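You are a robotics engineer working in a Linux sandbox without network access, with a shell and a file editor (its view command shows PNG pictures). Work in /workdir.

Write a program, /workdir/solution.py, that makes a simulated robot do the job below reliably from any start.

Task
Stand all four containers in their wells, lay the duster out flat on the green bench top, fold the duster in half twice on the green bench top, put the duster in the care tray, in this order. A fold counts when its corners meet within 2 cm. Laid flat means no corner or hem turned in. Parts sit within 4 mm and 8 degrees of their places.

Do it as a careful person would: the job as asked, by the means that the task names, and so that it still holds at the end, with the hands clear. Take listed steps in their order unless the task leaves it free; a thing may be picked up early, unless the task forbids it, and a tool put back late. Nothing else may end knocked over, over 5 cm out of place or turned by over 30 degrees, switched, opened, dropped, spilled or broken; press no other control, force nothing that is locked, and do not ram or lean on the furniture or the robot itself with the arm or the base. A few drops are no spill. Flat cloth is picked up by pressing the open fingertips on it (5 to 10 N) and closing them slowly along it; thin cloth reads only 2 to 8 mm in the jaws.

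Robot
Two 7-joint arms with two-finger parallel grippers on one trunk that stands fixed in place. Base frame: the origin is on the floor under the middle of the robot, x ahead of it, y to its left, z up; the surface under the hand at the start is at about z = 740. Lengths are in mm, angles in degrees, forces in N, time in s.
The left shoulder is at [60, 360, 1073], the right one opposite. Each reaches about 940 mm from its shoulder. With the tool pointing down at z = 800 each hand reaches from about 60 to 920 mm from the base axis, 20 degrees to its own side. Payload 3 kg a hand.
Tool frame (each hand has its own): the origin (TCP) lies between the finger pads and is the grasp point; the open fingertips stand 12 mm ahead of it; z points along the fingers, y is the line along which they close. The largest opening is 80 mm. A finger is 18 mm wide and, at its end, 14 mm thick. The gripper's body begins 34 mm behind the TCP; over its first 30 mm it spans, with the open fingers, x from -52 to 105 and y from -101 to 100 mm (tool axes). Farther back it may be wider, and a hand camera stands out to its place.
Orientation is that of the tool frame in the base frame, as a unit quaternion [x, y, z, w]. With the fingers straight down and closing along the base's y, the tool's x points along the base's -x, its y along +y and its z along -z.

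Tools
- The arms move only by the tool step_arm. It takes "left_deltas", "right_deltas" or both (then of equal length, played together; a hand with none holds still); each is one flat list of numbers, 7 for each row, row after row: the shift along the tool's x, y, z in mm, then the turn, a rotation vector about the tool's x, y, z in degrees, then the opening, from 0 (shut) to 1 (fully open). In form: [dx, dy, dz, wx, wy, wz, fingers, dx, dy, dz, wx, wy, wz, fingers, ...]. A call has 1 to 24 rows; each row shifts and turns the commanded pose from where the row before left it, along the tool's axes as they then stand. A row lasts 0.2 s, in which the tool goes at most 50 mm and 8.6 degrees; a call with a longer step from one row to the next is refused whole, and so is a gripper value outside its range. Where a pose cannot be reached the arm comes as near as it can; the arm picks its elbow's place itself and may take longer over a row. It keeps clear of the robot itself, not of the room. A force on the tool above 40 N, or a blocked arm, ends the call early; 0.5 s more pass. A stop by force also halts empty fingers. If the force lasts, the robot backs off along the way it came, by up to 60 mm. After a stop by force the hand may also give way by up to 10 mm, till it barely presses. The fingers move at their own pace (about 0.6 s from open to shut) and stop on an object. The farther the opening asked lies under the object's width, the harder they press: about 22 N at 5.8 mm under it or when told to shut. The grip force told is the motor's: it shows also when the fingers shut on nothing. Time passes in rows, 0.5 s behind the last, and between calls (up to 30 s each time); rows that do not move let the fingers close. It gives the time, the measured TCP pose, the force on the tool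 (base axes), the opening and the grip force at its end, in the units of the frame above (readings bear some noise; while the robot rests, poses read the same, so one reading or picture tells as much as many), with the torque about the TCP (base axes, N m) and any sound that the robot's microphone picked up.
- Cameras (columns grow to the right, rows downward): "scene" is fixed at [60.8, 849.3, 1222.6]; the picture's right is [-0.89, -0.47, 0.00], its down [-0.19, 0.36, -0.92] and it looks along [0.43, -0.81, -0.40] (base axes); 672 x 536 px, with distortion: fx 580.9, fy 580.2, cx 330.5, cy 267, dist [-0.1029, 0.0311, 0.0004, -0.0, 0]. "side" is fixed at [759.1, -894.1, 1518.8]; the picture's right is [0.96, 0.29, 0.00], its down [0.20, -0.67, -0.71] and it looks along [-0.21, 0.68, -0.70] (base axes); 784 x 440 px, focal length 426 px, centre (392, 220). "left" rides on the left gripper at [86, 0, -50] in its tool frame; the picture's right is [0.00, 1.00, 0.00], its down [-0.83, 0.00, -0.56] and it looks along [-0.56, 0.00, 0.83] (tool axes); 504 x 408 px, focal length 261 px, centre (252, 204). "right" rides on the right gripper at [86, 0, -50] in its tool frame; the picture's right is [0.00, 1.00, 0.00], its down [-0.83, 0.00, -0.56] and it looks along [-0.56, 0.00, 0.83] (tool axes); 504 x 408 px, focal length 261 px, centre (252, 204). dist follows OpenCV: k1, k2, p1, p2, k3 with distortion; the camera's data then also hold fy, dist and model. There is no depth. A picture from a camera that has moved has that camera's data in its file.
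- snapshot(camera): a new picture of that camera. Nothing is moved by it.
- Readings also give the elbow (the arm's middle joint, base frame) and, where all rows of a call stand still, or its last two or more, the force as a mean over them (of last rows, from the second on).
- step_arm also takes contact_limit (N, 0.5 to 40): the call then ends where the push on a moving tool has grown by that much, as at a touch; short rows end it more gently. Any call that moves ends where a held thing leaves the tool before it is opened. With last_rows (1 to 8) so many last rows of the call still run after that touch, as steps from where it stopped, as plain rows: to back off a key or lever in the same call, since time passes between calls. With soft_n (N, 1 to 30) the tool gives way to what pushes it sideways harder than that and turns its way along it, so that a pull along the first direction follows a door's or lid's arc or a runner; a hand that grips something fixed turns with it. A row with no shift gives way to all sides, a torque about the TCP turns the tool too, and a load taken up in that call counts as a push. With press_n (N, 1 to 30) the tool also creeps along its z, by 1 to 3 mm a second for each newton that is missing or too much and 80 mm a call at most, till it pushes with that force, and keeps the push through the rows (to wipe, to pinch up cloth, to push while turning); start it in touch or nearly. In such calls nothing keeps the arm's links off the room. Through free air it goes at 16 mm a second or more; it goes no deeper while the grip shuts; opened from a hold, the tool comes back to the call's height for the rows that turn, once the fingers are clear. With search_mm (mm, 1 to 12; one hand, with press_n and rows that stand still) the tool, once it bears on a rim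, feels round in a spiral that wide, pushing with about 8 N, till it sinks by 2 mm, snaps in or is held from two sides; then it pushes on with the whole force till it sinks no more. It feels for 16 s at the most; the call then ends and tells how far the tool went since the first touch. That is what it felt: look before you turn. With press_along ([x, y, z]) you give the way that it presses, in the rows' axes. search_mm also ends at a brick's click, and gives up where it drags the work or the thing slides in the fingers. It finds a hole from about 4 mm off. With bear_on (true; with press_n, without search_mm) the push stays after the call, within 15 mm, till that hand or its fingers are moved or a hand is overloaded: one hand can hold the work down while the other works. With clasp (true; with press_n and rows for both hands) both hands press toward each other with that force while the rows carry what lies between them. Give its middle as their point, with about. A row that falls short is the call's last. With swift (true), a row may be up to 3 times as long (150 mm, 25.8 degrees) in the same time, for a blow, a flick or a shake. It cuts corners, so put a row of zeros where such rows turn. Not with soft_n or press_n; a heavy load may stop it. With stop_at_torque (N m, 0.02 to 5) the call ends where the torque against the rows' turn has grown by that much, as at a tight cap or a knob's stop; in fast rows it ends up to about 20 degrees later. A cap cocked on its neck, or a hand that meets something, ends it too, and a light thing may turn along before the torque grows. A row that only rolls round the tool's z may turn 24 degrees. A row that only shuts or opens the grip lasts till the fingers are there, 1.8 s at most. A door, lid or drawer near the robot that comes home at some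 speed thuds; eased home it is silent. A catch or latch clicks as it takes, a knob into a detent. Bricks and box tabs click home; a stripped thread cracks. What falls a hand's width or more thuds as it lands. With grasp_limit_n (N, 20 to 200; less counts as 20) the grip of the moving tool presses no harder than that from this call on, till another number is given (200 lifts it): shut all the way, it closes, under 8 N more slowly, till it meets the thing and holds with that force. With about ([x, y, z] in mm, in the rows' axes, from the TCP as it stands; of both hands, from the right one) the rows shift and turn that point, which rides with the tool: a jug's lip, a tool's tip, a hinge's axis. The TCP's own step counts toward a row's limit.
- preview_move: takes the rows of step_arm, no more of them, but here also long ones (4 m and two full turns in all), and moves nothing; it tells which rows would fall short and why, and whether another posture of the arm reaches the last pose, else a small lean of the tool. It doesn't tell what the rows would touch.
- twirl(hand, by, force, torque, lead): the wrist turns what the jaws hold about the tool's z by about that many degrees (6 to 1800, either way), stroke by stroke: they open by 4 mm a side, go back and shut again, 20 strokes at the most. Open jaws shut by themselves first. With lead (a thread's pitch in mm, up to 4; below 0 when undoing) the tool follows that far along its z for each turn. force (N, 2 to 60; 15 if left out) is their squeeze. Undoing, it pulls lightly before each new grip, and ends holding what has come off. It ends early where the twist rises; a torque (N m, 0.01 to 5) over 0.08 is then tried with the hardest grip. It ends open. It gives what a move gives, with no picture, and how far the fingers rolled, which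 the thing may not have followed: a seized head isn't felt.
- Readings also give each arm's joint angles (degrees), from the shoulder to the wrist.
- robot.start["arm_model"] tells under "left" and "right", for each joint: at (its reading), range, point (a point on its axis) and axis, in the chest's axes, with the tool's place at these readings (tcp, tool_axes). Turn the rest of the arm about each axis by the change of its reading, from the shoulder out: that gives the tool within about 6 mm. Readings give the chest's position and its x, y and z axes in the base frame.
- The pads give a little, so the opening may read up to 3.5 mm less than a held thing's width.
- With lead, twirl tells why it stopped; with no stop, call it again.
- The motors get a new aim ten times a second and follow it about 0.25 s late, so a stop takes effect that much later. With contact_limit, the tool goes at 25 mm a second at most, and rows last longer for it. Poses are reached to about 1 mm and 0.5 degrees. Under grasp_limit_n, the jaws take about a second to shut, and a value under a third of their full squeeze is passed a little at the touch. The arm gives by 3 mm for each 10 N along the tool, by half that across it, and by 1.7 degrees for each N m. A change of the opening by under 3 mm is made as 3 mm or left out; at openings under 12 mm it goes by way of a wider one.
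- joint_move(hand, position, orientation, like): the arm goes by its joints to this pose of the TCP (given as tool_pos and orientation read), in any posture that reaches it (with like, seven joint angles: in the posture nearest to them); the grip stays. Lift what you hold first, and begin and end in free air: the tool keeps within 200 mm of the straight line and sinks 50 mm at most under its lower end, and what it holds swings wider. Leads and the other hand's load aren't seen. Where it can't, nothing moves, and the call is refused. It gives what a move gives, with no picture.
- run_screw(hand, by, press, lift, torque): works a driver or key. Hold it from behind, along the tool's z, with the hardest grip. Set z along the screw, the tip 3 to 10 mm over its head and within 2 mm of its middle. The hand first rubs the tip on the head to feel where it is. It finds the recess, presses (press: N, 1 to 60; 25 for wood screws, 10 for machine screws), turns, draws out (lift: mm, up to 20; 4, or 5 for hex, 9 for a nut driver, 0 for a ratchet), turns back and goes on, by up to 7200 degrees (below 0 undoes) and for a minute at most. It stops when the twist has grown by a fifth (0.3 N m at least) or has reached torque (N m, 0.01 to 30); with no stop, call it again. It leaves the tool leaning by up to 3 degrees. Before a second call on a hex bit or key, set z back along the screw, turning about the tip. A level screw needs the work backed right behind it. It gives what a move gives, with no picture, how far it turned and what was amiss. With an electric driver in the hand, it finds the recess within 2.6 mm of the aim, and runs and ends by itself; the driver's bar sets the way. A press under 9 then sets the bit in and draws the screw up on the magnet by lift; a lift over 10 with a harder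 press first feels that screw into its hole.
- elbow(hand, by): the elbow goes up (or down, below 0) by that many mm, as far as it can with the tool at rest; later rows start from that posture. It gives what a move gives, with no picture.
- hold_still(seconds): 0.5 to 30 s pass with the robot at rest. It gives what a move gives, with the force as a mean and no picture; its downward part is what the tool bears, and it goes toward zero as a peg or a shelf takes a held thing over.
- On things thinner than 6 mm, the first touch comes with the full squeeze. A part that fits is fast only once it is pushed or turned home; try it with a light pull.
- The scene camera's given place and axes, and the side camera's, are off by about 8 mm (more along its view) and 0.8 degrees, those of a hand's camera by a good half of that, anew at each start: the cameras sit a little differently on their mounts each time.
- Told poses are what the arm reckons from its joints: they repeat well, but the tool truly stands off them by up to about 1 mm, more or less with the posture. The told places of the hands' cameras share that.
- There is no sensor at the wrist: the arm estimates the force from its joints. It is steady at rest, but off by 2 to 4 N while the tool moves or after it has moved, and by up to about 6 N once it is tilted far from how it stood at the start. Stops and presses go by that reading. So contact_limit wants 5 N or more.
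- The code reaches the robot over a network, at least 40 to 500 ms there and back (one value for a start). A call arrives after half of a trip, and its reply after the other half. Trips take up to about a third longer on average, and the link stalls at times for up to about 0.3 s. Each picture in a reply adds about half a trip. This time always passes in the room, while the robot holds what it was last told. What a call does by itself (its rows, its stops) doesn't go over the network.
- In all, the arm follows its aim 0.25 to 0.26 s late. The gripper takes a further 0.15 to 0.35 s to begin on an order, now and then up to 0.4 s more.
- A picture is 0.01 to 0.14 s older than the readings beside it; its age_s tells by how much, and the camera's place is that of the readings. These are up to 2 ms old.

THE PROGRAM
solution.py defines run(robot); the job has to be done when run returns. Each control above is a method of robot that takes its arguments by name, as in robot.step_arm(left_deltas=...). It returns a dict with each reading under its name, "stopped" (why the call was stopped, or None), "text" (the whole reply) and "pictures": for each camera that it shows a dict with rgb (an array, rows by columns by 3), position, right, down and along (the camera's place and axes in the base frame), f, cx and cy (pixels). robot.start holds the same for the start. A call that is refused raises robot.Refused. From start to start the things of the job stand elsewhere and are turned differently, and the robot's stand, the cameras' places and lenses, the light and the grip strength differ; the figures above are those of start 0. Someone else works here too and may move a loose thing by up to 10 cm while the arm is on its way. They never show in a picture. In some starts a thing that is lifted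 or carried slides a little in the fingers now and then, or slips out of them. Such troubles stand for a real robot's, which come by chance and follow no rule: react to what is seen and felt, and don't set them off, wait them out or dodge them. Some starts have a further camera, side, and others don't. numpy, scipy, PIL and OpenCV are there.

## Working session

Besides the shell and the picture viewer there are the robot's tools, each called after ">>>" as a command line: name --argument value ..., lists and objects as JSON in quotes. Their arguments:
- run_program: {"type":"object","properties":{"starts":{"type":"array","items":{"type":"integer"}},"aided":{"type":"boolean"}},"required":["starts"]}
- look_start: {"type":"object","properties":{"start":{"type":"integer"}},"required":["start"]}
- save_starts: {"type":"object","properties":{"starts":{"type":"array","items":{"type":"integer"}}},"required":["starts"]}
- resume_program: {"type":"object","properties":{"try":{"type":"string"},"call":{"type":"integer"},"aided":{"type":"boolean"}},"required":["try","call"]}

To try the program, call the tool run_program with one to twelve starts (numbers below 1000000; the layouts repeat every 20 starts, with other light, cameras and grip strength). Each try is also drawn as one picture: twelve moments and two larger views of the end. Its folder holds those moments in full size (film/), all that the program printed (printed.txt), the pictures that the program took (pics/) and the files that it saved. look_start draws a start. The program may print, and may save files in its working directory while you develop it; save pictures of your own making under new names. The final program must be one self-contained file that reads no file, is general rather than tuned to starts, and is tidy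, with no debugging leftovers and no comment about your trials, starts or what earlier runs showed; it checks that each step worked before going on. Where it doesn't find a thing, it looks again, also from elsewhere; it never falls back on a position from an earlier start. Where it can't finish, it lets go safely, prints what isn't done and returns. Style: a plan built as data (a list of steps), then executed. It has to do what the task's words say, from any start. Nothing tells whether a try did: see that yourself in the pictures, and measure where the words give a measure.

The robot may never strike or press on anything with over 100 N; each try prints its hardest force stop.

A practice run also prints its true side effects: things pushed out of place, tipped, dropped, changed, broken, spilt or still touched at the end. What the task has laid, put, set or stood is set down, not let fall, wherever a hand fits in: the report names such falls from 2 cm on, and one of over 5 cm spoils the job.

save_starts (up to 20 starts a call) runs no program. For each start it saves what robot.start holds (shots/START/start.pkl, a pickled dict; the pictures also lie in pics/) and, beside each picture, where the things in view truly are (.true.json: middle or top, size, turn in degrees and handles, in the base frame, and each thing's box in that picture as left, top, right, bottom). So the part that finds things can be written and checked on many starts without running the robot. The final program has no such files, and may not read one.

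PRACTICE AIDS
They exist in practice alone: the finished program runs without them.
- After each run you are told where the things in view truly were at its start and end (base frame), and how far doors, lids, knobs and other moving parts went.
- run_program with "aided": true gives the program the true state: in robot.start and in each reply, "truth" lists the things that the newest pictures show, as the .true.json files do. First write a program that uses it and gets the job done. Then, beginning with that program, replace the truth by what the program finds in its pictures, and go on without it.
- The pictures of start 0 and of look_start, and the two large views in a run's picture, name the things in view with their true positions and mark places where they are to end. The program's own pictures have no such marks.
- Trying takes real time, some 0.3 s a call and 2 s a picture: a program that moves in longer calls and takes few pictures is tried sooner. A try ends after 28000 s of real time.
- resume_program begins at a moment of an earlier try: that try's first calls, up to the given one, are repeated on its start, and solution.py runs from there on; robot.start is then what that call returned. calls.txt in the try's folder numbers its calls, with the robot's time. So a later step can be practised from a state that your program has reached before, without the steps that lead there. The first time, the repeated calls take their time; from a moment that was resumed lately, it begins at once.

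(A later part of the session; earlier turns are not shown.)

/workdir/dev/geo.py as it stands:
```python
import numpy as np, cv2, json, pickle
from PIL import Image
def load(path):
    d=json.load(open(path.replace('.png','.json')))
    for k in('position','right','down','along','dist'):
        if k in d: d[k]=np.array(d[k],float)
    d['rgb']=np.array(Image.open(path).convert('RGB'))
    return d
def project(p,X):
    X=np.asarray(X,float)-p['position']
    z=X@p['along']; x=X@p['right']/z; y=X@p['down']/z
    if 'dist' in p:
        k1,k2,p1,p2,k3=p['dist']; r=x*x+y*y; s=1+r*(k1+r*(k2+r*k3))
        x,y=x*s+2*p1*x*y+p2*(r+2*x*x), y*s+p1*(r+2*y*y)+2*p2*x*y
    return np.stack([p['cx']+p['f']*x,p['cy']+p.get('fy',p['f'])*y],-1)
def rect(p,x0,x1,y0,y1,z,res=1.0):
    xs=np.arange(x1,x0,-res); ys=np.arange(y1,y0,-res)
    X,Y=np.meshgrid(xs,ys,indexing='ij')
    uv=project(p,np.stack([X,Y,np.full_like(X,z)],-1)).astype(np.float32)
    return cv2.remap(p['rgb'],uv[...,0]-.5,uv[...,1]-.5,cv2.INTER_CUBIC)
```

```bash
cd /workdir; ls; ls dev runs | head -80; cat dev/lib.py
```

```text
dev
pics
runs
shots
solution.py
start0
dev:
__pycache__
geo.py
grid.py
lib.py
m_left_0.png
m_right_0.png
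m_scene_0.png
m_scene_9.png
mont.py
proto.py
summ.py
t1.py
v.png

runs:
002_start0
003_start0
004_start0
005_start0
006_start0
007_start0
008_start0
009_start0
010_start15
010_start17
010_start3
010_start7
011_start0
011_start1
011_start10
011_start11
011_start2
011_start3
011_start4
011_start5
011_start6
011_start7
011_start8
011_start9
import numpy as np, time
from scipy.spatial.transform import Rotation as Rot
np.set_printoptions(precision=1,suppress=True,linewidth=170)
BENCH=740.; T0=time.time()
DOWN=Rot.from_quat([0,1,0,0])
def ori(yaw=0,pitch=0,roll=0):
    """yaw about base z; pitch>0 swings the fingers away from the camera side; roll about tool x"""
    return Rot.from_euler('z',yaw,degrees=True)*DOWN*Rot.from_euler('y',-pitch,degrees=True)*Rot.from_euler('x',roll,degrees=True)
class Bot:
    def __init__(s,robot):
        s.r=robot; s.st=dict(robot.start)
        if 'left_tool_pos' not in s.st: s.take(robot.hold_still(seconds=.5))
        s.grip={h:(1. if s.st[h+'_grip_width']>75 else 0. if s.st[h+'_gripper_force']>5 else s.st[h+'_grip_width']/80) for h in('left','right')}
    def take(s,r):
        s.st.update(r)
        if r.get('stopped') and 'as much as was asked' not in r['stopped']: print('   stopped:',r['stopped'])
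        return r
    def pos(s,h): return np.array(s.st[h+'_tool_pos'],float)
    def rot(s,h): return Rot.from_quat(s.st[h+'_orientation'])
    def force(s,h): return np.array(s.st[h+'_contact_force'],float)
    def width(s,h): return s.st[h+'_grip_width']
    def thing(s,n): return [t for t in s.st['truth'] if t['name']==n][-1]
    def rows(s,h,poses):
        p,R=s.pos(h),s.rot(h); out=[]
        for q,Q,g in poses:
            out.append([*R.inv().apply(q-p),*(R.inv()*Q).as_rotvec(degrees=True),g]); p,R=q,Q
        return out
    def path(s,step=45,turn=8,rest=0,kw={},**ways):
        """ways: hand -> list of (pos, rot or None, grip or None); legs are played together"""
        n=len(next(iter(ways.values()))); cur={h:(s.pos(h),s.rot(h)) for h in ways}; poses={h:[] for h in ways}
        for i in range(n):
            tg={}; k=1
            for h in ways:
                w=list(ways[h][i])+[None,None]; p=cur[h][0] if w[0] is None else np.array(w[0],float); R=cur[h][1] if w[1] is None else w[1]
                if w[2] is not None: s.grip[h]=w[2]
                tg[h]=(p,R); k=max(k,np.ceil(np.linalg.norm(p-cur[h][0])/step),np.ceil(np.degrees((cur[h][1].inv()*R).magnitude())/turn))
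            for h in ways:
                p0,R0=cur[h]; p,R=tg[h]; rv=(R0.inv()*R).as_rotvec()
                for j in range(1,int(k)+1): poses[h].append((p0+(p-p0)*j/k,R0*Rot.from_rotvec(rv*j/k),s.grip[h]))
                cur[h]=tg[h]
        for h in ways: poses[h]+=[poses[h][-1]]*rest
        rows={h:s.rows(h,poses[h]) for h in ways}
        N=len(next(iter(rows.values())))
        for a in range(0,N,24):
            r=s.take(s.r.step_arm(**{h+'_deltas':[float(v) for row in rows[h][a:a+24] for v in row] for h in ways},**kw))
            if r['stopped']: break
        return r
    def go(s,h,p=None,R=None,g=None,step=45,turn=8,rest=0,**kw):
        return s.path(step=step,turn=turn,rest=rest,kw=kw,**{h:[(p,R,g)]})
    def snap(s,*cams):
        for c in cams: r=s.take(s.r.snapshot(camera=c))
        return r['pictures'][c]
    def show(s,tag=''):
        d=s.thing('duster'); C=np.array(d['own_corners'])-[0,0,740]
        print(f"{s.st['clock']:5.0f} {tag}: {' '.join('(%d,%d,%d)'%tuple(c) for c in C)} top {d['top_z']-740:.0f} open {d['lies_open']} w {s.width('left')},{s.width('right')} Fy {s.force('left')[1]},{s.force('right')[1]} rt {time.time()-T0:.0f}")
def corners(b): return np.array(b.thing('duster')['own_corners'])
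def pinch(b,h,xy,yaw,g=.5,press=7,z0=None,n=6,pitch=0,above=850):
    R=ori(yaw,pitch)
    b.go(h,[*xy,max(above,b.pos(h)[2]-150)],R,g)
    b.go(h,[*xy,z0 or 762],step=30,rest=1)
    b.go(h,[*xy,748],step=3,contact_limit=5)
    z=b.pos(h)[2]
    rows=[0,0,0,0,0,0,g]*3
    for i in range(1,n+1): rows+=[0,0,0,0,0,0,g*(1-i/n)]
    rows+=[0]*7*2
    b.take(b.r.step_arm(**{h+'_deltas':rows},press_n=press)); b.grip[h]=0
    print('   pinch',h,'touch z',z,'->',b.pos(h),b.force(h),'w',b.width(h))
def over(b,h,xy,z=1120,pitch=-22,yaw=0):
    R=ori(yaw,pitch); cam=np.array([xy[0],xy[1],z])-Rot.from_euler('z',yaw,degrees=True).apply([20,0,0])
    b.go(h,cam-R.apply([86,0,-50]),R,1); return b.snap(h)
import cv2
from PIL import Image
from geo import project
X0,X1,Y0,Y1=200,1000,-450,500
def yellow(rgb):
    f=cv2.GaussianBlur(rgb,(0,0),.7).astype(np.float32)+4; r,g,b=f[...,0],f[...,1],f[...,2]
    return ((r>g*.98)&(g>r*.7)&(b<g*.8)&(g>40)).astype(np.uint8)
def plan_view(p,img,z=741):
    X,Y=np.meshgrid(np.arange(X1,X0,-1.),np.arange(Y1,Y0,-1.),indexing='ij')
    uv=project(p,np.stack([X,Y,np.full_like(X,z)],-1)).astype(np.float32)
    return cv2.remap(img,uv[...,0]-.5,uv[...,1]-.5,cv2.INTER_LINEAR)
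def px(q): return (int(round(Y1-q[1])),int(round(X1-q[0])))
def outline(p):
    m=plan_view(p,yellow(p['rgb'])*255)>127
    cs,_=cv2.findContours(m.astype(np.uint8),cv2.RETR_EXTERNAL,cv2.CHAIN_APPROX_NONE); c=max(cs,key=cv2.contourArea)[:,0]
    return np.stack([X1-c[:,1],Y1-c[:,0]],1).astype(float)
_n=[0]
def draw(b,p,tag,pts=()):
    im=plan_view(p,p['rgb']).copy(); C=corners(b)
    for i,c in enumerate(C):
        cv2.circle(im,px(c),3,(255,0,0),-1); cv2.putText(im,f'{i}:{c[2]-740:.0f}',px(c+[5,-5,0]),0,.5,(200,0,0),1)
    for q in pts: cv2.drawMarker(im,px(q),(0,0,255),0,12,2)
    c=b.thing('duster')['centre']; u,v=px(c); im=np.pad(im,((250,250),(250,250),(0,0)))[v+30:v+470,u+30:u+470].copy()
    cv2.putText(im,f"{tag} c={c[0]:.0f},{c[1]:.0f} open {b.thing('duster')['lies_open']}",(5,430),0,.55,(255,255,255),1)
    _n[0]+=1; Image.fromarray(im).save(f'd{_n[0]:02d}_{tag}.png')
def pinch2(b,xy,yaw,g=.4,press=7,n=6,above=850,z0=762):
    H=list(xy)
    b.path(**{h:[([*xy[h],above],ori(yaw[h]),g)] for h in H})
    b.path(step=30,rest=1,**{h:[([*xy[h],z0],)] for h in H})
    for h in H:
        b.go(h,[*xy[h],748],step=3,contact_limit=5)
        rows=[0,0,0,0,0,0,g]*3
        for i in range(1,n+1): rows+=[0,0,0,0,0,0,g*(1-i/n)]
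        rows+=[0]*7*2
        b.take(b.r.step_arm(**{h+'_deltas':rows},press_n=press)); b.grip[h]=0
        print('   pinch',h,b.pos(h),b.force(h),'w',b.width(h))
        b.go(h,b.pos(h)+[0,0,4])

def unit(v): return v/np.linalg.norm(v)
def ang(v): return np.degrees(np.arctan2(v[1],v[0]))
def dirv(a): return np.array([np.cos(np.radians(a)),np.sin(np.radians(a))])
def inside(o,q): return cv2.pointPolygonTest(o.astype(np.float32),(float(q[0]),float(q[1])),True)
def spot(o,target,ridge,gap=48,margin=5):
    n=np.array([-ridge[1],ridge[0]]); best=None
    for dx in range(-60,61,2):
        for dy in range(-60,61,2):
            d=np.hypot(dx,dy)
            if best and d>=best[0]: continue
            q=target+[dx,dy]
            if all(inside(o,q+s*n*(gap/2+2))>=margin for s in(1,-1)): best=(d,q)
    return best[1]
def yaw_for(h,ridge):
    a=ang(ridge); c=-90 if h=='left' else 90
    return (a-c+90)%180-90+c
def close(b,h,g,press=7,n=10):
    rows=[0,0,0,0,0,0,g]*2
    for i in range(1,n+1): rows+=[0,0,0,0,0,0,g*(1-i/n)]
    rows+=[0]*7*2
    b.take(b.r.step_arm(**{h+'_deltas':rows},press_n=press)); b.grip[h]=0
def pinch(b,h,xy,yaw,g=.6,press=7,n=10,above=850,z0=762):
    b.go(h,[*xy,above],ori(yaw),g)
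    b.go(h,[*xy,z0],step=30,rest=1)
    b.go(h,[*xy,748],step=3,contact_limit=5); z=b.pos(h)[2]
    close(b,h,g,press,n); w=b.width(h)
    b.go(h,b.pos(h)+[0,0,6],rest=1)
    print('   pinch',h,xy,'yaw %.0f'%yaw,'z',z,'w',w,b.width(h))
def both(b,*pts,step=30,**kw):
    """pts: (x,L,z) or (x,L,z,yc)"""
    return b.path(step=step,**{h:[([p[0],(p[3] if len(p)>3 else 0)+s*p[1]/2,p[2]],) for p in pts] for h,s in(('left',1),('right',-1))},**kw)
def stretch(b,L,Lmax,d=8):
    z=b.pos('left')[2]; x=b.pos('left')[0]
    while L<Lmax:
        L+=d
        both(b,(x,L,z),rest=3); print('   L',round(L),b.force('left'),b.force('right'),b.width('left'),b.width('right'))
        if b.force('right')[1]-b.force('left')[1]>7: break
    return L
```

```bash
cd /workdir; cat dev/proto.py; cat dev/grid.py; cat solution.py; ls runs/011_start7 runs/011_start7/pics | head -80
```

```text
from lib import *
import os,json
SIDE={'left':1,'right':-1}; OTHER={'left':'right','right':'left'}
class P(Bot):
    def setup(s):
        t=s.thing('care tray')['centre']; s.xf=t[0]-185; s.yt=t[1]+120; s.yl=s.yt+660; s.yc=max(0,s.yt+270)
        s.no=int(os.getcwd().split('start')[-1])
    def log(s,**k): open('log.jsonl','a').write(json.dumps(k,default=lambda a:np.round(a,1).tolist())+'\n')
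    def clear(s):
        for k,n in enumerate(['light oil bottle','wax stick','grease tub','metal polish pot']):
            hz=69 if k==0 else 42
            for _ in range(2):
                c=np.array(s.thing(n)['centre']); d=s.thing(n)['size'][0]
                if c[2]<755: break
                R=ori(-90,0,0)
                s.go('left',[c[0],c[1],890],R,(d+24)/80); s.go('left',[c[0],c[1],740+hz],step=35,rest=1); s.go('left',g=0)
                q=[s.xf+30+k*55,s.yl-26]
                r=s.path(left=[([c[0],c[1],890],),([*q,890],),([*q,742+hz],)],step=35,rest=1)
                s.go('left',g=(d+20)/80); s.go('left',s.pos('left')+[0,0,110])
                if not r['stopped']: break
    def park(s,h): return ([430,SIDE[h]*470,1050],ori(-SIDE[h]*60),1)
    def look(s,h,xy,tag,pts=None):
        sh=np.array([60,SIDE[h]*360]); d=np.array(xy)-sh; xy=sh+d*min(1,690/np.linalg.norm(d))
        p=over(s,h,xy,1130); o=outline(p); s.pic=p; s.show(tag)
        if pts is None: draw(s,p,tag)
        return o
    def pinches(s,jobs,tag,gap=None,press=None):
        gap=gap or s.gap; press=press or s.press; g=gap/80
        s.path(**{h:[([*xy,870],ori(yaw_for(h,r)),g)] for h,(xy,r) in jobs.items()})
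        s.path(step=30,rest=1,**{h:[([*xy,775],),([*xy,760],)] for h,(xy,r) in jobs.items()})
        err={h:s.pos(h)[:2]-jobs[h][0] for h in jobs}
        rows=[0,0,0,0,0,0,g]*8
        s.take(s.r.step_arm(**{h+'_deltas':rows for h in jobs},press_n=press))
        pre={h:(s.pos(h)[2],s.force(h)[2],s.rot(h).inv().apply(s.st[h+'_ft_torque'])[0]) for h in jobs}
        rows=[]
        for i in range(1,s.n+1): rows+=[0,0,0,0,0,0,g*(1-i/s.n)]
        rows+=[0]*7*2
        s.take(s.r.step_arm(**{h+'_deltas':rows for h in jobs},press_n=press))
        for h in jobs: s.grip[h]=0
        w={h:s.width(h) for h in jobs}
        s.path(step=8,rest=1,**{h:[(s.pos(h)+[0,0,24],)] for h in jobs})
        for h in jobs:
            s.log(tag=tag,h=h,gap=gap,press=press,n=s.n,pre=pre[h],w0=w[h],w=s.width(h),err=err[h])
            print('   pinch',tag,h,jobs[h][0],'err',err[h],'z,F,T',np.round(pre[h],2),'w',w[h],s.width(h))
        return all(s.width(h)>.6 for h in jobs)
    def release(s,*H,g=.6,up=110):
        s.path(rest=1,**{h:[(None,None,g)] for h in H}); s.path(step=25,**{h:[(s.pos(h)+[0,0,up],)] for h in H})
    def kite(s,h):
        k=SIDE[h]; x=s.xf+110; y=k*360-k*min(np.sqrt(735**2-(x-60)**2),360+(230 if k<0 else -s.yt-60))
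        R=ori(-k*90); p=s.pos(h)
        s.path(**{h:[([p[0],p[1],900],),([x,y,1165],R)]},step=35,rest=2); s.show('hang')
        s.path(**{h:[([x+5,y+k*30,1130],),([x+50,y+k*380,800],),([x+60,y+k*450,785],)]},step=25)
        return s.width(h)>.6
    def lay(s,L,away,depth=290):
        near=s.xf+np.interp(s.xf,[400,500],[70,30]); z=740+depth+25
        def pose(h,x,zz):
            tilt=np.clip((x-690)/4,0,28)*np.clip((zz-790)/150,0,1)
            return ([x,s.yc+SIDE[h]*L/2,zz],Rot.from_euler('y',-tilt,degrees=True)*ori(-SIDE[h]*90))
        if away: xs=[near-50,near-25,near+depth-50,near+depth-5]
        else: xs=[near+depth+50,near+depth+25,near+55,near+10]
        zs=[z,z-25,785,760]
        mid=(s.pos('left')+s.pos('right'))/2; v=(s.pos('left')-s.pos('right'))[:2]; a0=ang(v)-90; L0=np.linalg.norm(v)
        ways={h:[] for h in SIDE}
        for h in SIDE:
            y0=ang(-s.rot(h).apply([1,0,0])); y0=(y0+SIDE[h]*90+180)%360-180
            ways[h].append(([*s.pos(h)[:2],880],))
            for f in(.33,.66):
                c=mid[:2]*(1-f)+np.array([min(xs[0],680),s.yc])*f
                ways[h].append(([*(c+SIDE[h]*dirv(90+a0*(1-f))*(L0*(1-f)+L*f-10)/2),880+(z-880)*min(1,f*1.5)],ori(-SIDE[h]*90+y0*(1-f))))
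            ways[h].append(pose(h,xs[0],zs[0]))
        r=s.path(step=30,rest=3,**ways); s.show('hang2'); print('   at',s.pos('left'),s.pos('right'))
        if min(s.width(h) for h in SIDE)<.6: return False
        s.path(step=22,**{h:[pose(h,x,zz) for x,zz in zip(xs[1:],zs[1:])] for h in SIDE}); s.show('laid'); print('   at',s.pos('left'),s.pos('right'))
        return True
    def drop(s):
        H=[h for h in SIDE if s.width(h)>.6 and s.grip[h]==0]
        if H:
            s.path(step=30,**{h:[([*s.pos(h)[:2],775],)] for h in H}); s.release(*H)
        s.path(**{h:[([*s.pos(h)[:2],max(900,s.pos(h)[2])],),s.park(h)] for h in SIDE})
    def centre(s): return np.array(s.thing('duster')['centre'][:2])
    def flat(s):
        C=corners(s); d=np.linalg.norm(C-np.roll(C,1,0),axis=1); print('   sides',d)
        return d.min()>285 and s.thing('duster')['lies_open']>.93
    def hem_jobs(s,o,a,b,gap,inset=(13,13)):
        t=unit(b-a); n=np.array([-t[1],t[0]]); n=n if n@(o.mean(0)-a)>0 else -n
        pa=spot(o,a+t*inset[0]+n*(gap/2+8),t,gap); pb=spot(o,b-t*inset[1]+n*(gap/2+8),t,gap)
        if pa[1]<pb[1]: pa,pb=pb,pa
        t=unit(pa-pb); away=np.array([t[1],-t[0]])@n<0
        return {'left':(pa,t),'right':(pb,t)},away
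    def spread(s):
        h='right'
        s.path(**{k:[s.park(k)] for k in SIDE})
        for rnd in range(4):
            h='right' if s.centre()[1]<40 else 'left'
            o=s.look(h,s.centre(),'heap'); c=o.mean(0); C=corners(s)
            tip=o[np.argmax(np.linalg.norm(o-c,axis=1)-.2*SIDE[OTHER[h]]*o[:,1])]; r=unit(c-tip)
            if not s.pinches({h:(spot(o,tip+r*20,r,s.gap),r)},'heap'): s.drop(); continue
            for k in range(3):
                if not s.kite(h): break
                g=OTHER[h]; A=s.pos(h)[:2]
                o=s.look(g,A-[40,SIDE[h]*310],'kite'); tip=o[np.argmax(np.linalg.norm(o-A,axis=1))]; ln=np.linalg.norm(tip-A); print('   kite length',ln)
                r=unit(A-tip)
                if ln>345: break
                if not s.pinches({g:(spot(o,tip+r*20,r,s.gap),r)},'tip'): break
                s.release(h); s.path(**{h:[s.park(h)]}); h=g
            if s.width(h)<.6 or ln<=345: s.drop(); continue
            ok=False
            for k in range(2):
                d=np.linalg.norm(o-tip,axis=1); cand=o[abs(d-135)<2]; Q=cand[np.argmax(cand[:,0]*(1,-1)[k])]; r=unit(Q-A); Q=spot(o,Q,r,s.gap)
                ok=s.pinches({g:(Q,r)},'Q')
                if ok: break
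                s.release(g); o=s.look(g,A-[40,SIDE[h]*310],'kite')
            if not ok or not s.lay(np.linalg.norm(Q-A),True,265): s.drop(); continue
            A=s.pos(h)[:2]; s.drop(); o=s.look(g,s.centre(),'S3')
            D=o[np.argmin(o[:,0])]; cand=o[(abs(np.linalg.norm(o-D,axis=1)-255)<3)]
            if not len(cand): s.drop(); continue
            E=cand[np.argmin(np.linalg.norm(cand-A,axis=1))]
            jobs,away=s.hem_jobs(o,D,E,s.gap,(13,0))
            for k in range(3):
                s.path(**{g:[s.park(g)]})
                if not s.pinches(jobs,'hem%d'%k) or not s.lay(np.linalg.norm(jobs['left'][0]-jobs['right'][0])-3,away,270): s.drop(); break
                s.drop(); o=s.look(g,s.centre(),'S4_%d'%k)
                if s.flat(): return True
                sg=-1 if away else 1
                jobs,away=s.hem_jobs(o,o[np.argmax(o@[sg,1])],o[np.argmax(o@[sg,-1])],s.gap)
            s.drop()
        return False
import sys,glob,os
from PIL import Image, ImageDraw
# usage: grid.py run ncols scale pattern...
run=sorted(glob.glob('/workdir/runs/'+sys.argv[1]+'*'))[-1]; n=int(sys.argv[2]); sc=float(sys.argv[3])
fs=[]
for p in sys.argv[4:]:
    f=sorted(glob.glob(f'{run}/pics/{p}*.png')) or sorted(glob.glob(f'{run}/{p}*.png')) or sorted(glob.glob(f'{run}/{p}*.jpg'))
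    fs+=[x for x in f if not (os.path.basename(x).startswith('000_') and not p.startswith('000'))]
ims=[]; Image.new("RGB",(8,8)).save("/workdir/dev/v.png")
for f in fs:
    im=Image.open(f).convert('RGB'); k=sc*408/im.height; im=im.resize((int(im.width*k),int(im.height*k)),Image.LANCZOS); ImageDraw.Draw(im).text((4,4),os.path.basename(f)[:-4],fill=(255,0,0)); ims.append(im)
rows=[ims[i:i+n] for i in range(0,len(ims),n)]
M=Image.new('RGB',(max(sum(i.width for i in r) for r in rows),sum(r[0].height for r in rows)))
y=0
for r in rows:
    x=0
    for im in r: M.paste(im,(x,y)); x+=im.width
    y+=r[0].height
M.save('/workdir/dev/v.png'); print(M.size,len(ims))
import sys; sys.path.insert(0,'/workdir/dev')
from proto import *
def run(robot):
    b=P(robot); b.setup()
    k=b.no%20; b.gap=[52,64,76][k%3]; b.press=[6,10][k%2]; b.n=[12,12,5,5][k%4]
    print('gap',b.gap,'press',b.press,'n',b.n)
    b.clear(); b.show('cleared')
    import threading
    t0=time.time(); orig=b.take
    class Late(Exception): pass
    def take(r):
        if time.time()-t0>1100: raise Late()
        return orig(r)
    b.take=take
    try: print('flat',b.spread())
    except Late: print('late')
runs/011_start7:
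calls.txt
d01_heap.png
d02_kite.png
d03_kite.png
d04_S3.png
d05_S4_0.png
d06_S4_1.png
d07_S4_2.png
d08_heap.png
d09_kite.png
d10_kite.png
d11_kite.png
d12_S3.png
d13_S4_0.png
d14_S4_1.png
d15_S4_2.png
d16_heap.png
film
film.png
log.jsonl
pics
printed.txt
solution.py

runs/011_start7/pics:
000_left.json
000_left.png
000_right.json
000_right.png
000_scene.json
000_scene.png
000_side.json
000_side.png
043_right.json
043_right.png
057_left.json
057_left.png
074_right.json
074_right.png
091_right.json
091_right.png
109_right.json
109_right.png
126_right.json
126_right.png
143_right.json
143_right.png
146_left.json
146_left.png
157_right.json
157_right.png
172_left.json
172_left.png
182_left.json
182_left.png
197_left.json
197_left.png
212_left.json
212_left.png
228_left.json
228_left.png
243_left.json
243_left.png
247_right.json
247_right.png
```

```bash
cd /workdir; python3 dev/grid.py 011_start7 4 1 d0 d1; cat runs/011_start7/printed.txt | cut -c1-190 | head -120
```

```text
(1632, 1632) 16
gap 64 press 10 n 5
   stopped: stopped in row 12 (left hand): the force on the tool passed its limit at 40 N (the readings are from after the stop); the commanded pose is now the measured one
   stopped: stopped in row 5 (left hand): the force on the tool passed its limit at 40 N (the readings are from after the stop); the commanded pose is now the measured one
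   stopped: stopped in row 9 (left hand): the force on the tool passed its limit at 40 N (the readings are from after the stop); the commanded pose is now the measured one
   55 cleared: (716,-11,1) (654,100,21) (659,-18,44) (776,-125,1) top 69 open 0.25 w 66.6,80.0 Fy -0.2,1.4 rt 60
   60 heap: (716,-11,1) (654,100,21) (659,-18,44) (776,-125,1) top 69 open 0.25 w 80.0,80.0 Fy -0.8,1.1 rt 66
   pinch heap right [742.  -96.3] err [ 0.6 -1.1] z,F,T [755.    9.    0.1] w 2.6 2.6
   83 hang: (513,178,140) (506,274,44) (551,186,187) (515,173,421) top 428 open 0.16 w 80.0,2.6 Fy -0.1,-0.7 rt 123
   92 kite: (547,-1,1) (519,113,1) (535,-22,1) (568,-246,32) top 49 open 0.47 w 80.0,2.6 Fy 0.4,1.6 rt 152
   kite length 342.22477993272196
   pinch tip left [540.7  75.2] err [-0.1 -0.2] z,F,T [754.1  10.2  -0.4] w 3.2 2.9
  120 hang: (531,-139,165) (501,-133,397) (537,-147,167) (463,-184,54) top 424 open 0.18 w 2.9,79.7 Fy 0.6,2.2 rt 238
  130 kite: (549,112,4) (561,315,15) (558,89,1) (524,-85,1) top 41 open 0.54 w 2.9,79.7 Fy -0.3,-1.1 rt 269
   kite length 368.02523011337144
   pinch Q right [601.  17.] err [-0.2 -0.3] z,F,T [754.1   9.3  -0.1] w 1.9 1.9
  147 hang2: (420,-25,129) (409,209,262) (406,78,36) (388,-145,183) top 290 open 0.2 w 2.9,1.9 Fy 0.4,2.0 rt 311
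   at [ 420.1  172.4 1030.4] [ 419.8  -90.9 1029.5]
  152 laid: (592,-34,1) (714,206,1) (492,70,5) (645,-129,1) top 31 open 0.57 w 3.2,1.9 Fy 0.1,0.2 rt 326
   at [730.3 169.2 760.3] [730.  -92.6 761.2]
  164 S3: (594,-32,1) (716,204,1) (494,71,5) (649,-132,1) top 35 open 0.59 w 80.0,80.0 Fy -0.9,-0.2 rt 342
   pinch hem0 left [713.4 136. ] err [ 0.1 -0.4] z,F,T [754.6   8.9   0. ] w 6.4 4.2
   pinch hem0 right [510.8  41.3] err [-1.2  0.5] z,F,T [754.    9.6   0.1] w 5.8 2.2
  193 hang2: (811,50,124) (767,149,266) (792,-72,263) (797,-14,36) top 321 open 0.14 w 4.2,2.2 Fy -2.0,0.8 rt 399
   at [ 790.3  149.8 1035.3] [ 791.2  -70.6 1033.4]
  197 laid: (627,31,1) (445,156,4) (466,-70,1) (729,-3,1) top 49 open 0.52 w 3.8,2.2 Fy -2.3,-0.3 rt 412
   at [480.7 149.7 760. ] [480.8 -71.4 759.5]
  209 S4_0: (623,32,1) (429,148,1) (474,-72,1) (725,0,1) top 48 open 0.55 w 80.0,80.0 Fy 0.1,-0.2 rt 436
   sides [106.9 226.  224.6 261.1]
   pinch hem1 left [626.  113.2] err [0.1 0.1] z,F,T [754.5  10.5   0.2] w 7.7 4.5
   pinch hem1 right [666.9  -6.1] err [0.2 0.4] z,F,T [754.6   9.9  -0.2] w 2.6 2.6
  237 hang2: (430,28,260) (361,157,37) (412,2,54) (424,-26,244) top 313 open 0.14 w 4.5,2.6 Fy 0.2,0.6 rt 504
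   at [ 421.9  101.1 1036. ] [ 419.8  -21.5 1035.1]
  241 laid: (728,22,1) (502,201,12) (504,-13,1) (733,0,2) top 40 open 0.52 w 4.5,2.6 Fy -1.6,-0.7 rt 527
   at [734.5 101.3 759.9] [734.4 -21.7 760. ]
  253 S4_1: (742,26,5) (503,200,12) (508,-13,1) (754,2,4) top 40 open 0.57 w 79.7,80.0 Fy -0.5,1.6 rt 546
   sides [ 26.9 295.7 213.3 246.5]
   pinch hem2 left [533.4 192.4] err [-0.7  0.7] z,F,T [753.7  11.3  -0.9] w 4.2 3.8
   pinch hem2 right [536.5  -1.6] err [ 0.3 -0.9] z,F,T [753.8  10.    0.4] w 2.9 2.9
  280 hang2: (703,84,61) (788,157,308) (799,-75,263) (795,-80,43) top 317 open 0.19 w 3.8,2.9 Fy -1.4,0.5 rt 600
   at [ 790.   135.4 1035.7] [ 789.9  -55.6 1035. ]
  285 laid: (685,23,1) (487,156,31) (496,-70,1) (710,-55,1) top 51 open 0.62 w 3.8,2.9 Fy -0.4,-0.8 rt 618
   at [480.6 135.6 760.5] [480.4 -53.5 760.3]
  297 S4_2: (686,22,1) (435,159,3) (486,-74,1) (708,-55,1) top 35 open 0.65 w 79.7,80.0 Fy 0.0,0.0 rt 631
   sides [ 80.1 286.  238.5 222.8]
  304 heap: (686,22,1) (435,159,3) (486,-74,1) (708,-55,1) top 35 open 0.65 w 79.7,80.0 Fy -0.2,1.1 rt 639
   pinch heap left [467.5 111.4] err [ 0.3 -0.7] z,F,T [754.4   9.9  -0.2] w 7.0 3.2
  320 hang: (479,-199,184) (488,-133,431) (498,-157,230) (494,-221,115) top 451 open 0.17 w 3.2,80.0 Fy -0.2,-0.7 rt 669
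  330 kite: (494,93,1) (547,317,50) (566,159,1) (568,21,4) top 70 open 0.38 w 3.2,80.0 Fy -0.5,1.8 rt 693
   kite length 287.0133446374924
   pinch tip right [543.6  22.8] err [-0.   0.1] z,F,T [753.4   8.6   0.1] w 3.8 2.6
  357 hang: (487,239,157) (581,267,59) (483,249,183) (488,204,401) top 423 open 0.17 w 80.0,2.6 Fy -0.9,0.7 rt 755
  366 kite: (530,-72,1) (562,130,1) (536,-11,1) (561,-225,27) top 51 open 0.47 w 80.0,2.6 Fy -0.4,0.7 rt 777
   kite length 356.06117451921097
   stopped: stopped in row 2 (left hand): the arm was blocked (arm near the other arm); the commanded pose is now the measured one
   stopped: stopped in row 3 (left hand): the arm was blocked (arm near the other arm); the commanded pose is now the measured one
   pinch Q left [612.   9.] err [ 0.6 -0.3] z,F,T [832.   -0.8  -0.2] w 25.9 0.0
  383 kite: (530,-72,1) (562,130,1) (536,-11,1) (561,-225,27) top 51 open 0.47 w 80.0,2.6 Fy -0.7,0.3 rt 812
   pinch Q left [495.   3.] err [0.  0.1] z,F,T [753.6   9.7   0.3] w 3.5 2.6
  405 hang2: (420,22,34) (397,252,240) (420,112,158) (403,-95,254) top 303 open 0.17 w 2.6,2.6 Fy -2.4,1.0 rt 869
   at [ 420.9  161.8 1031.7] [ 420.6  -82.  1030. ]
  410 laid: (497,16,1) (726,164,0) (613,105,2) (733,-108,1) top 39 open 0.5 w 2.6,2.6 Fy -0.8,0.5 rt 881
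   at [730.  162.5 759.7] [729.2 -81.  760.1]
  421 S3: (499,16,1) (727,164,1) (615,106,2) (726,-108,3) top 45 open 0.52 w 79.7,80.0 Fy -0.6,0.9 rt 895
   pinch hem0 left [534.1  44.3] err [0.7 0.3] z,F,T [753.9  10.7   0.1] w 3.5 2.6
   pinch hem0 right [738.6 -57.6] err [-0.1  0.3] z,F,T [754.2  11.3   0.1] w 3.8 3.8
  450 hang2: (798,169,264) (823,105,36) (807,30,121) (796,-96,272) top 315 open 0.15 w 2.6,3.5 Fy -0.7,2.5 rt 951
   at [ 790.6  151.2 1035.3] [ 790.1  -73.1 1035.3]
  454 laid: (493,172,1) (734,128,1) (667,37,4) (485,-99,1) top 43 open 0.57 w 2.6,3.5 Fy -1.2,1.0 rt 964
   at [479.1 153.  761.2] [479.9 -72.4 761. ]
  466 S4_0: (484,171,1) (732,128,1) (665,37,3) (471,-92,1) top 43 open 0.6 w 79.7,80.0 Fy 0.4,2.1 rt 978
   sides [263.3 251.7 113.  233. ]
   pinch hem1 left [694.6 117.4] err [-0.2 -0.5] z,F,T [754.3  10.1  -0.1] w 2.6 2.6
   pinch hem1 right [673.1 -45.9] err [-0.6  0.2] z,F,T [754.7  10.4  -0.2] w 3.8 3.8
  493 hang2: (429,168,47) (427,132,264) (368,-13,307) (392,-59,31) top 319 open 0.12 w 2.6,3.8 Fy -2.0,2.2 rt 1031
   at [ 419.2  120.6 1034.2] [ 420.3  -41.6 1035.9]
  498 laid: (539,166,1) (721,133,1) (683,-19,32) (507,-58,1) top 44 open 0.56 w 2.6,3.8 Fy -1.3,1.4 rt 1045
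   at [734.7 121.  761.5] [733.1 -40.8 758.9]
  510 S4_1: (538,166,1) (729,134,1) (760,30,21) (510,-57,1) top 34 open 0.61 w 80.0,79.4 Fy -1.4,-0.4 rt 1078
   sides [224.8 193.7 110.3 265.5]
   pinch hem2 left [563.  149.2] err [0.9 0.5] z,F,T [754.2   8.2   0.2] w 2.6 2.6
   pinch hem2 right [546.8 -78.9] err [1.  0.1] z,F,T [754.7  11.7  -0.2] w 7.0 6.1
  532 hang2: (798,159,235) (798,166,73) (821,27,93) (785,-53,260) top 311 open 0.12 w 2.6,6.1 Fy -2.3,1.7 rt 1122
   at [ 790.7  152.7 1034.2] [ 788.9  -73.6 1036.9]
  536 laid: (505,163,1) (698,162,1) (681,2,3) (454,-52,1) top 36 open 0.56 w 2.6,6.1 Fy -1.6,2.3 rt 1134
   at [480.3 152.7 760.7] [479.7 -72.7 760.7]
  547 S4_2: (501,163,1) (696,163,1) (681,4,3) (448,-52,1) top 36 open 0.62 w 79.7,80.0 Fy -0.6,-0.1 rt 1148
   sides [221.4 195.  159.7 239.6]
  554 heap: (501,163,1) (696,163,1) (681,4,3) (448,-52,1) top 36 open 0.62 w 79.7,80.0 Fy -1.5,2.0 rt 1153
late
```

View /workdir/dev/v.png

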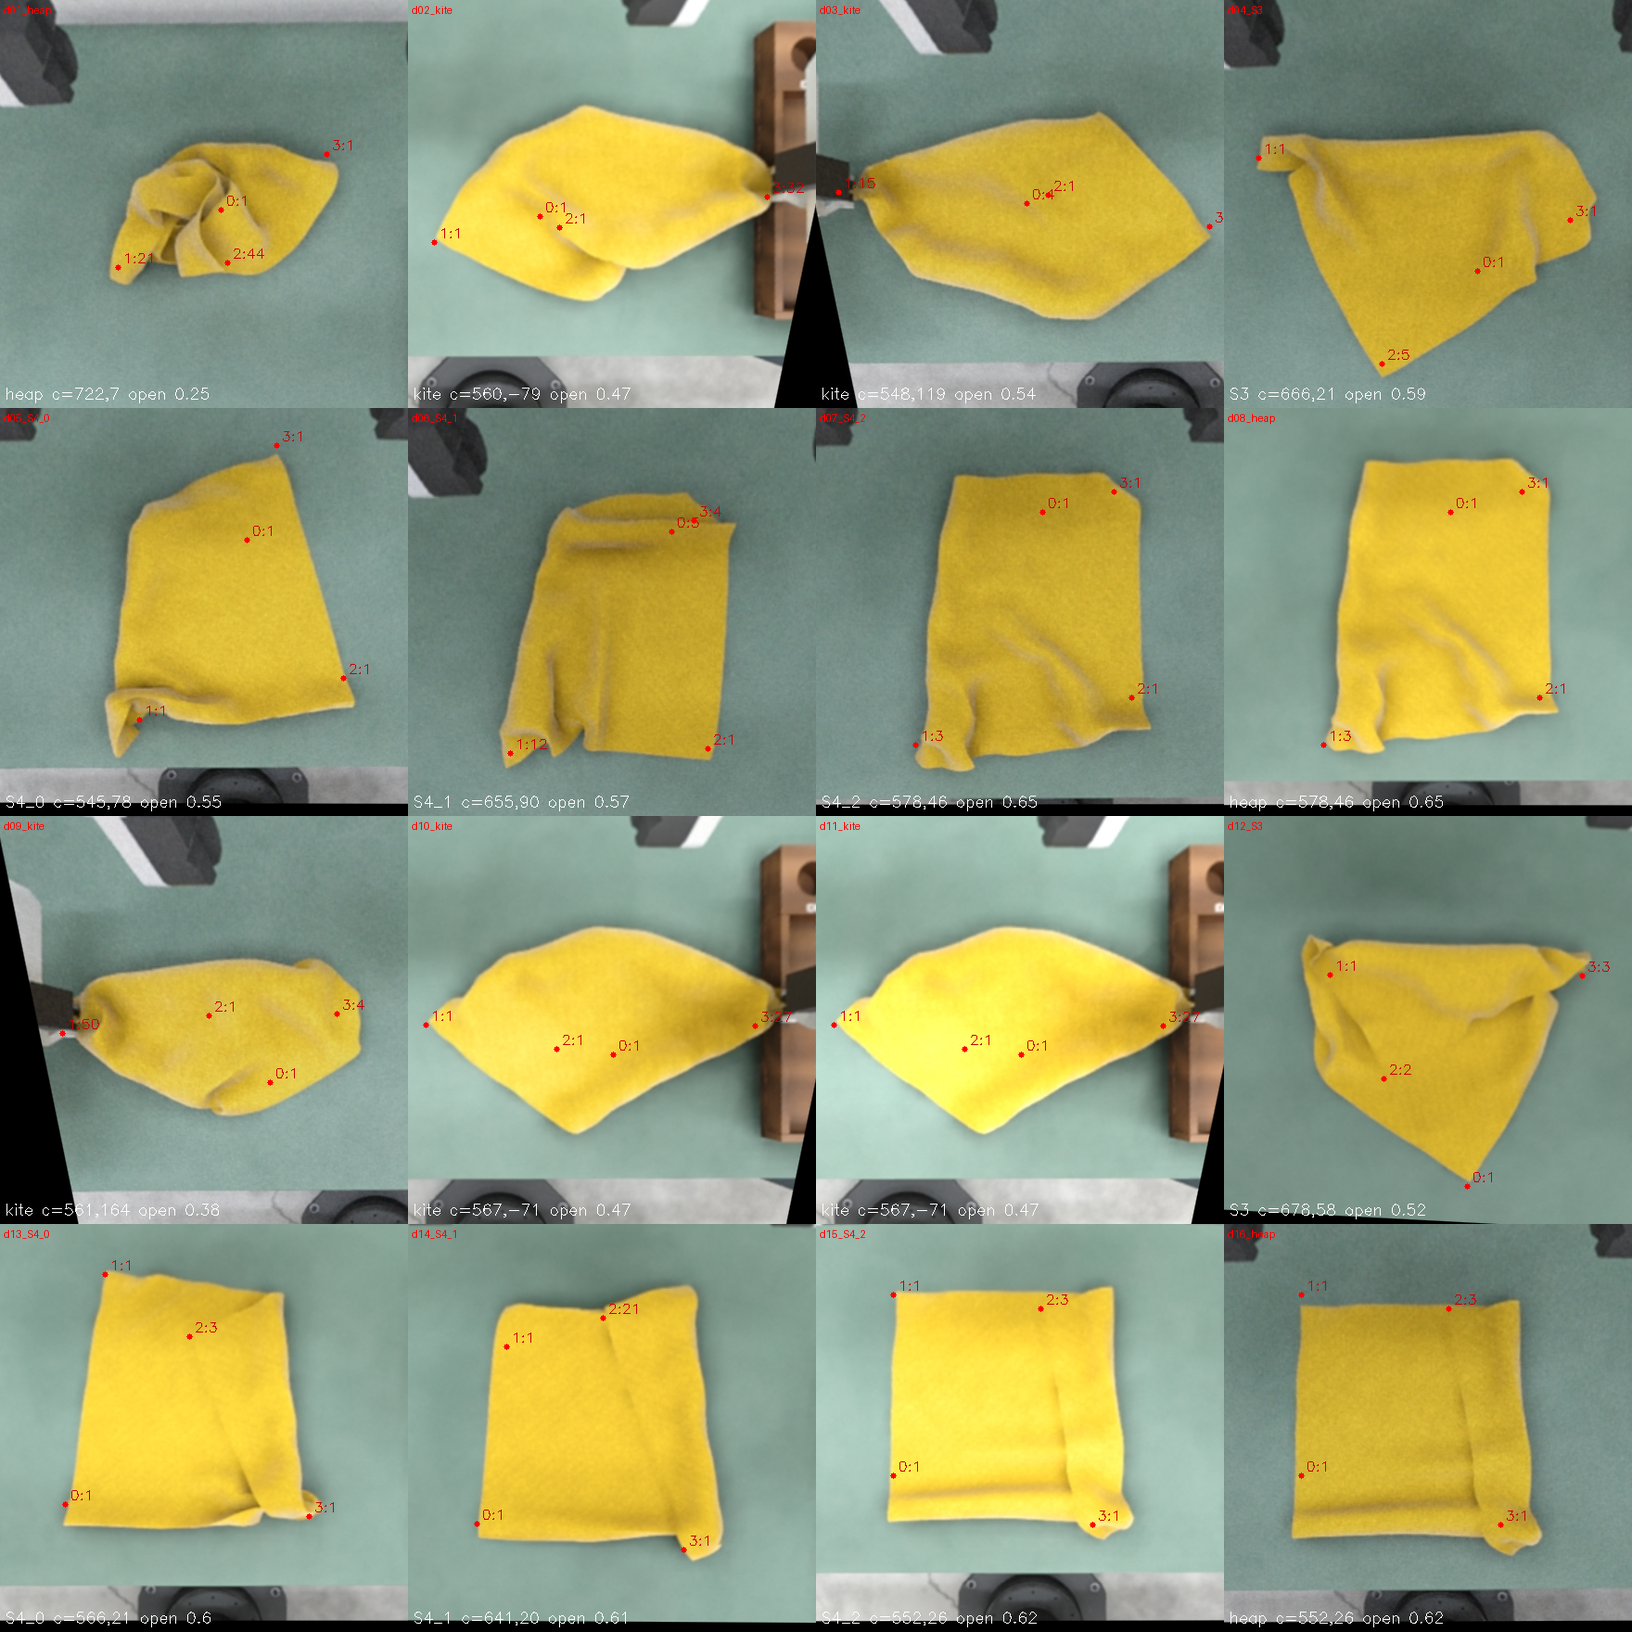

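```bash
cd /workdir; python3 - <<'E'
import json,glob,collections
import numpy as np
D=collections.defaultdict(list)
for f in sorted(glob.glob('runs/011_*/log.jsonl')):
    for l in open(f):
        j=json.loads(l)
        if j['pre'][0]<758: D[j['gap'],j['press'],j['n']].append(j['w'])
for k in sorted(D): print(k,D[k])
E
for s in 1 2 4 6 0 5; do ls runs/011_start$s | grep ^d | tr '\n' ' '; echo; done; python3 dev/grid.py 011_start4 4 .75 d0 d1
```

```text
(52, 6, 5) [4.3, 5.3, 7.9, 3.6, 0.0, 3.6]
(52, 10, 12) [12.9, 3.9, 3.1, 3.9, 2.3, 3.1, 2.7]
(64, 6, 12) [4.4, 2.4, 2.4, 3.6, 2.4, 3.2, 2.4, 4.0, 2.4, 6.8, 2.0, 0.0]
(64, 10, 5) [2.6, 2.9, 1.9, 4.2, 2.2, 4.5, 2.6, 3.8, 2.9, 3.2, 2.6, 2.6, 2.6, 3.8, 2.6, 3.8, 2.6, 6.1]
(64, 10, 12) [2.4, 4.5, 2.6, 3.5, 2.6, 5.1, 2.7, 3.4, 12.6, 0.0, 5.1, 2.6, 2.2, 3.4, 3.4]
(76, 6, 5) [3.6, 2.6, 2.4, 3.6, 2.6, 4.8, 2.7, 4.6, 2.4]
(76, 10, 12) [6.4, 4.6]
d01_heap.png d02_kite.png d03_S3.png d04_S4_0.png d05_S4_1.png d06_S4_2.png d07_heap.png d08_kite.png d09_heap.png d10_kite.png d11_kite.png d12_kite.png d13_S3.png d14_S4_0.png 
d01_heap.png d02_heap.png d03_kite.png d04_kite.png d05_S3.png d06_S4_0.png d07_S4_1.png d08_S4_2.png d09_heap.png d10_heap.png 
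d01_heap.png d02_kite.png d03_kite.png d04_S3.png d05_S4_0.png d06_S4_1.png d07_S4_2.png d08_heap.png d09_kite.png d10_kite.png d11_kite.png d12_kite.png d13_heap.png d14_heap.png 
d01_heap.png d02_kite.png d03_heap.png d04_kite.png d05_kite.png d06_kite.png d07_heap.png d08_kite.png d09_kite.png d10_kite.png d11_S3.png 
d01_heap.png d02_heap.png d03_heap.png d04_heap.png 
d01_heap.png d02_heap.png d03_kite.png d04_kite.png d05_heap.png d06_kite.png d07_kite.png d08_kite.png d09_heap.png 
(1224, 1224) 14
```

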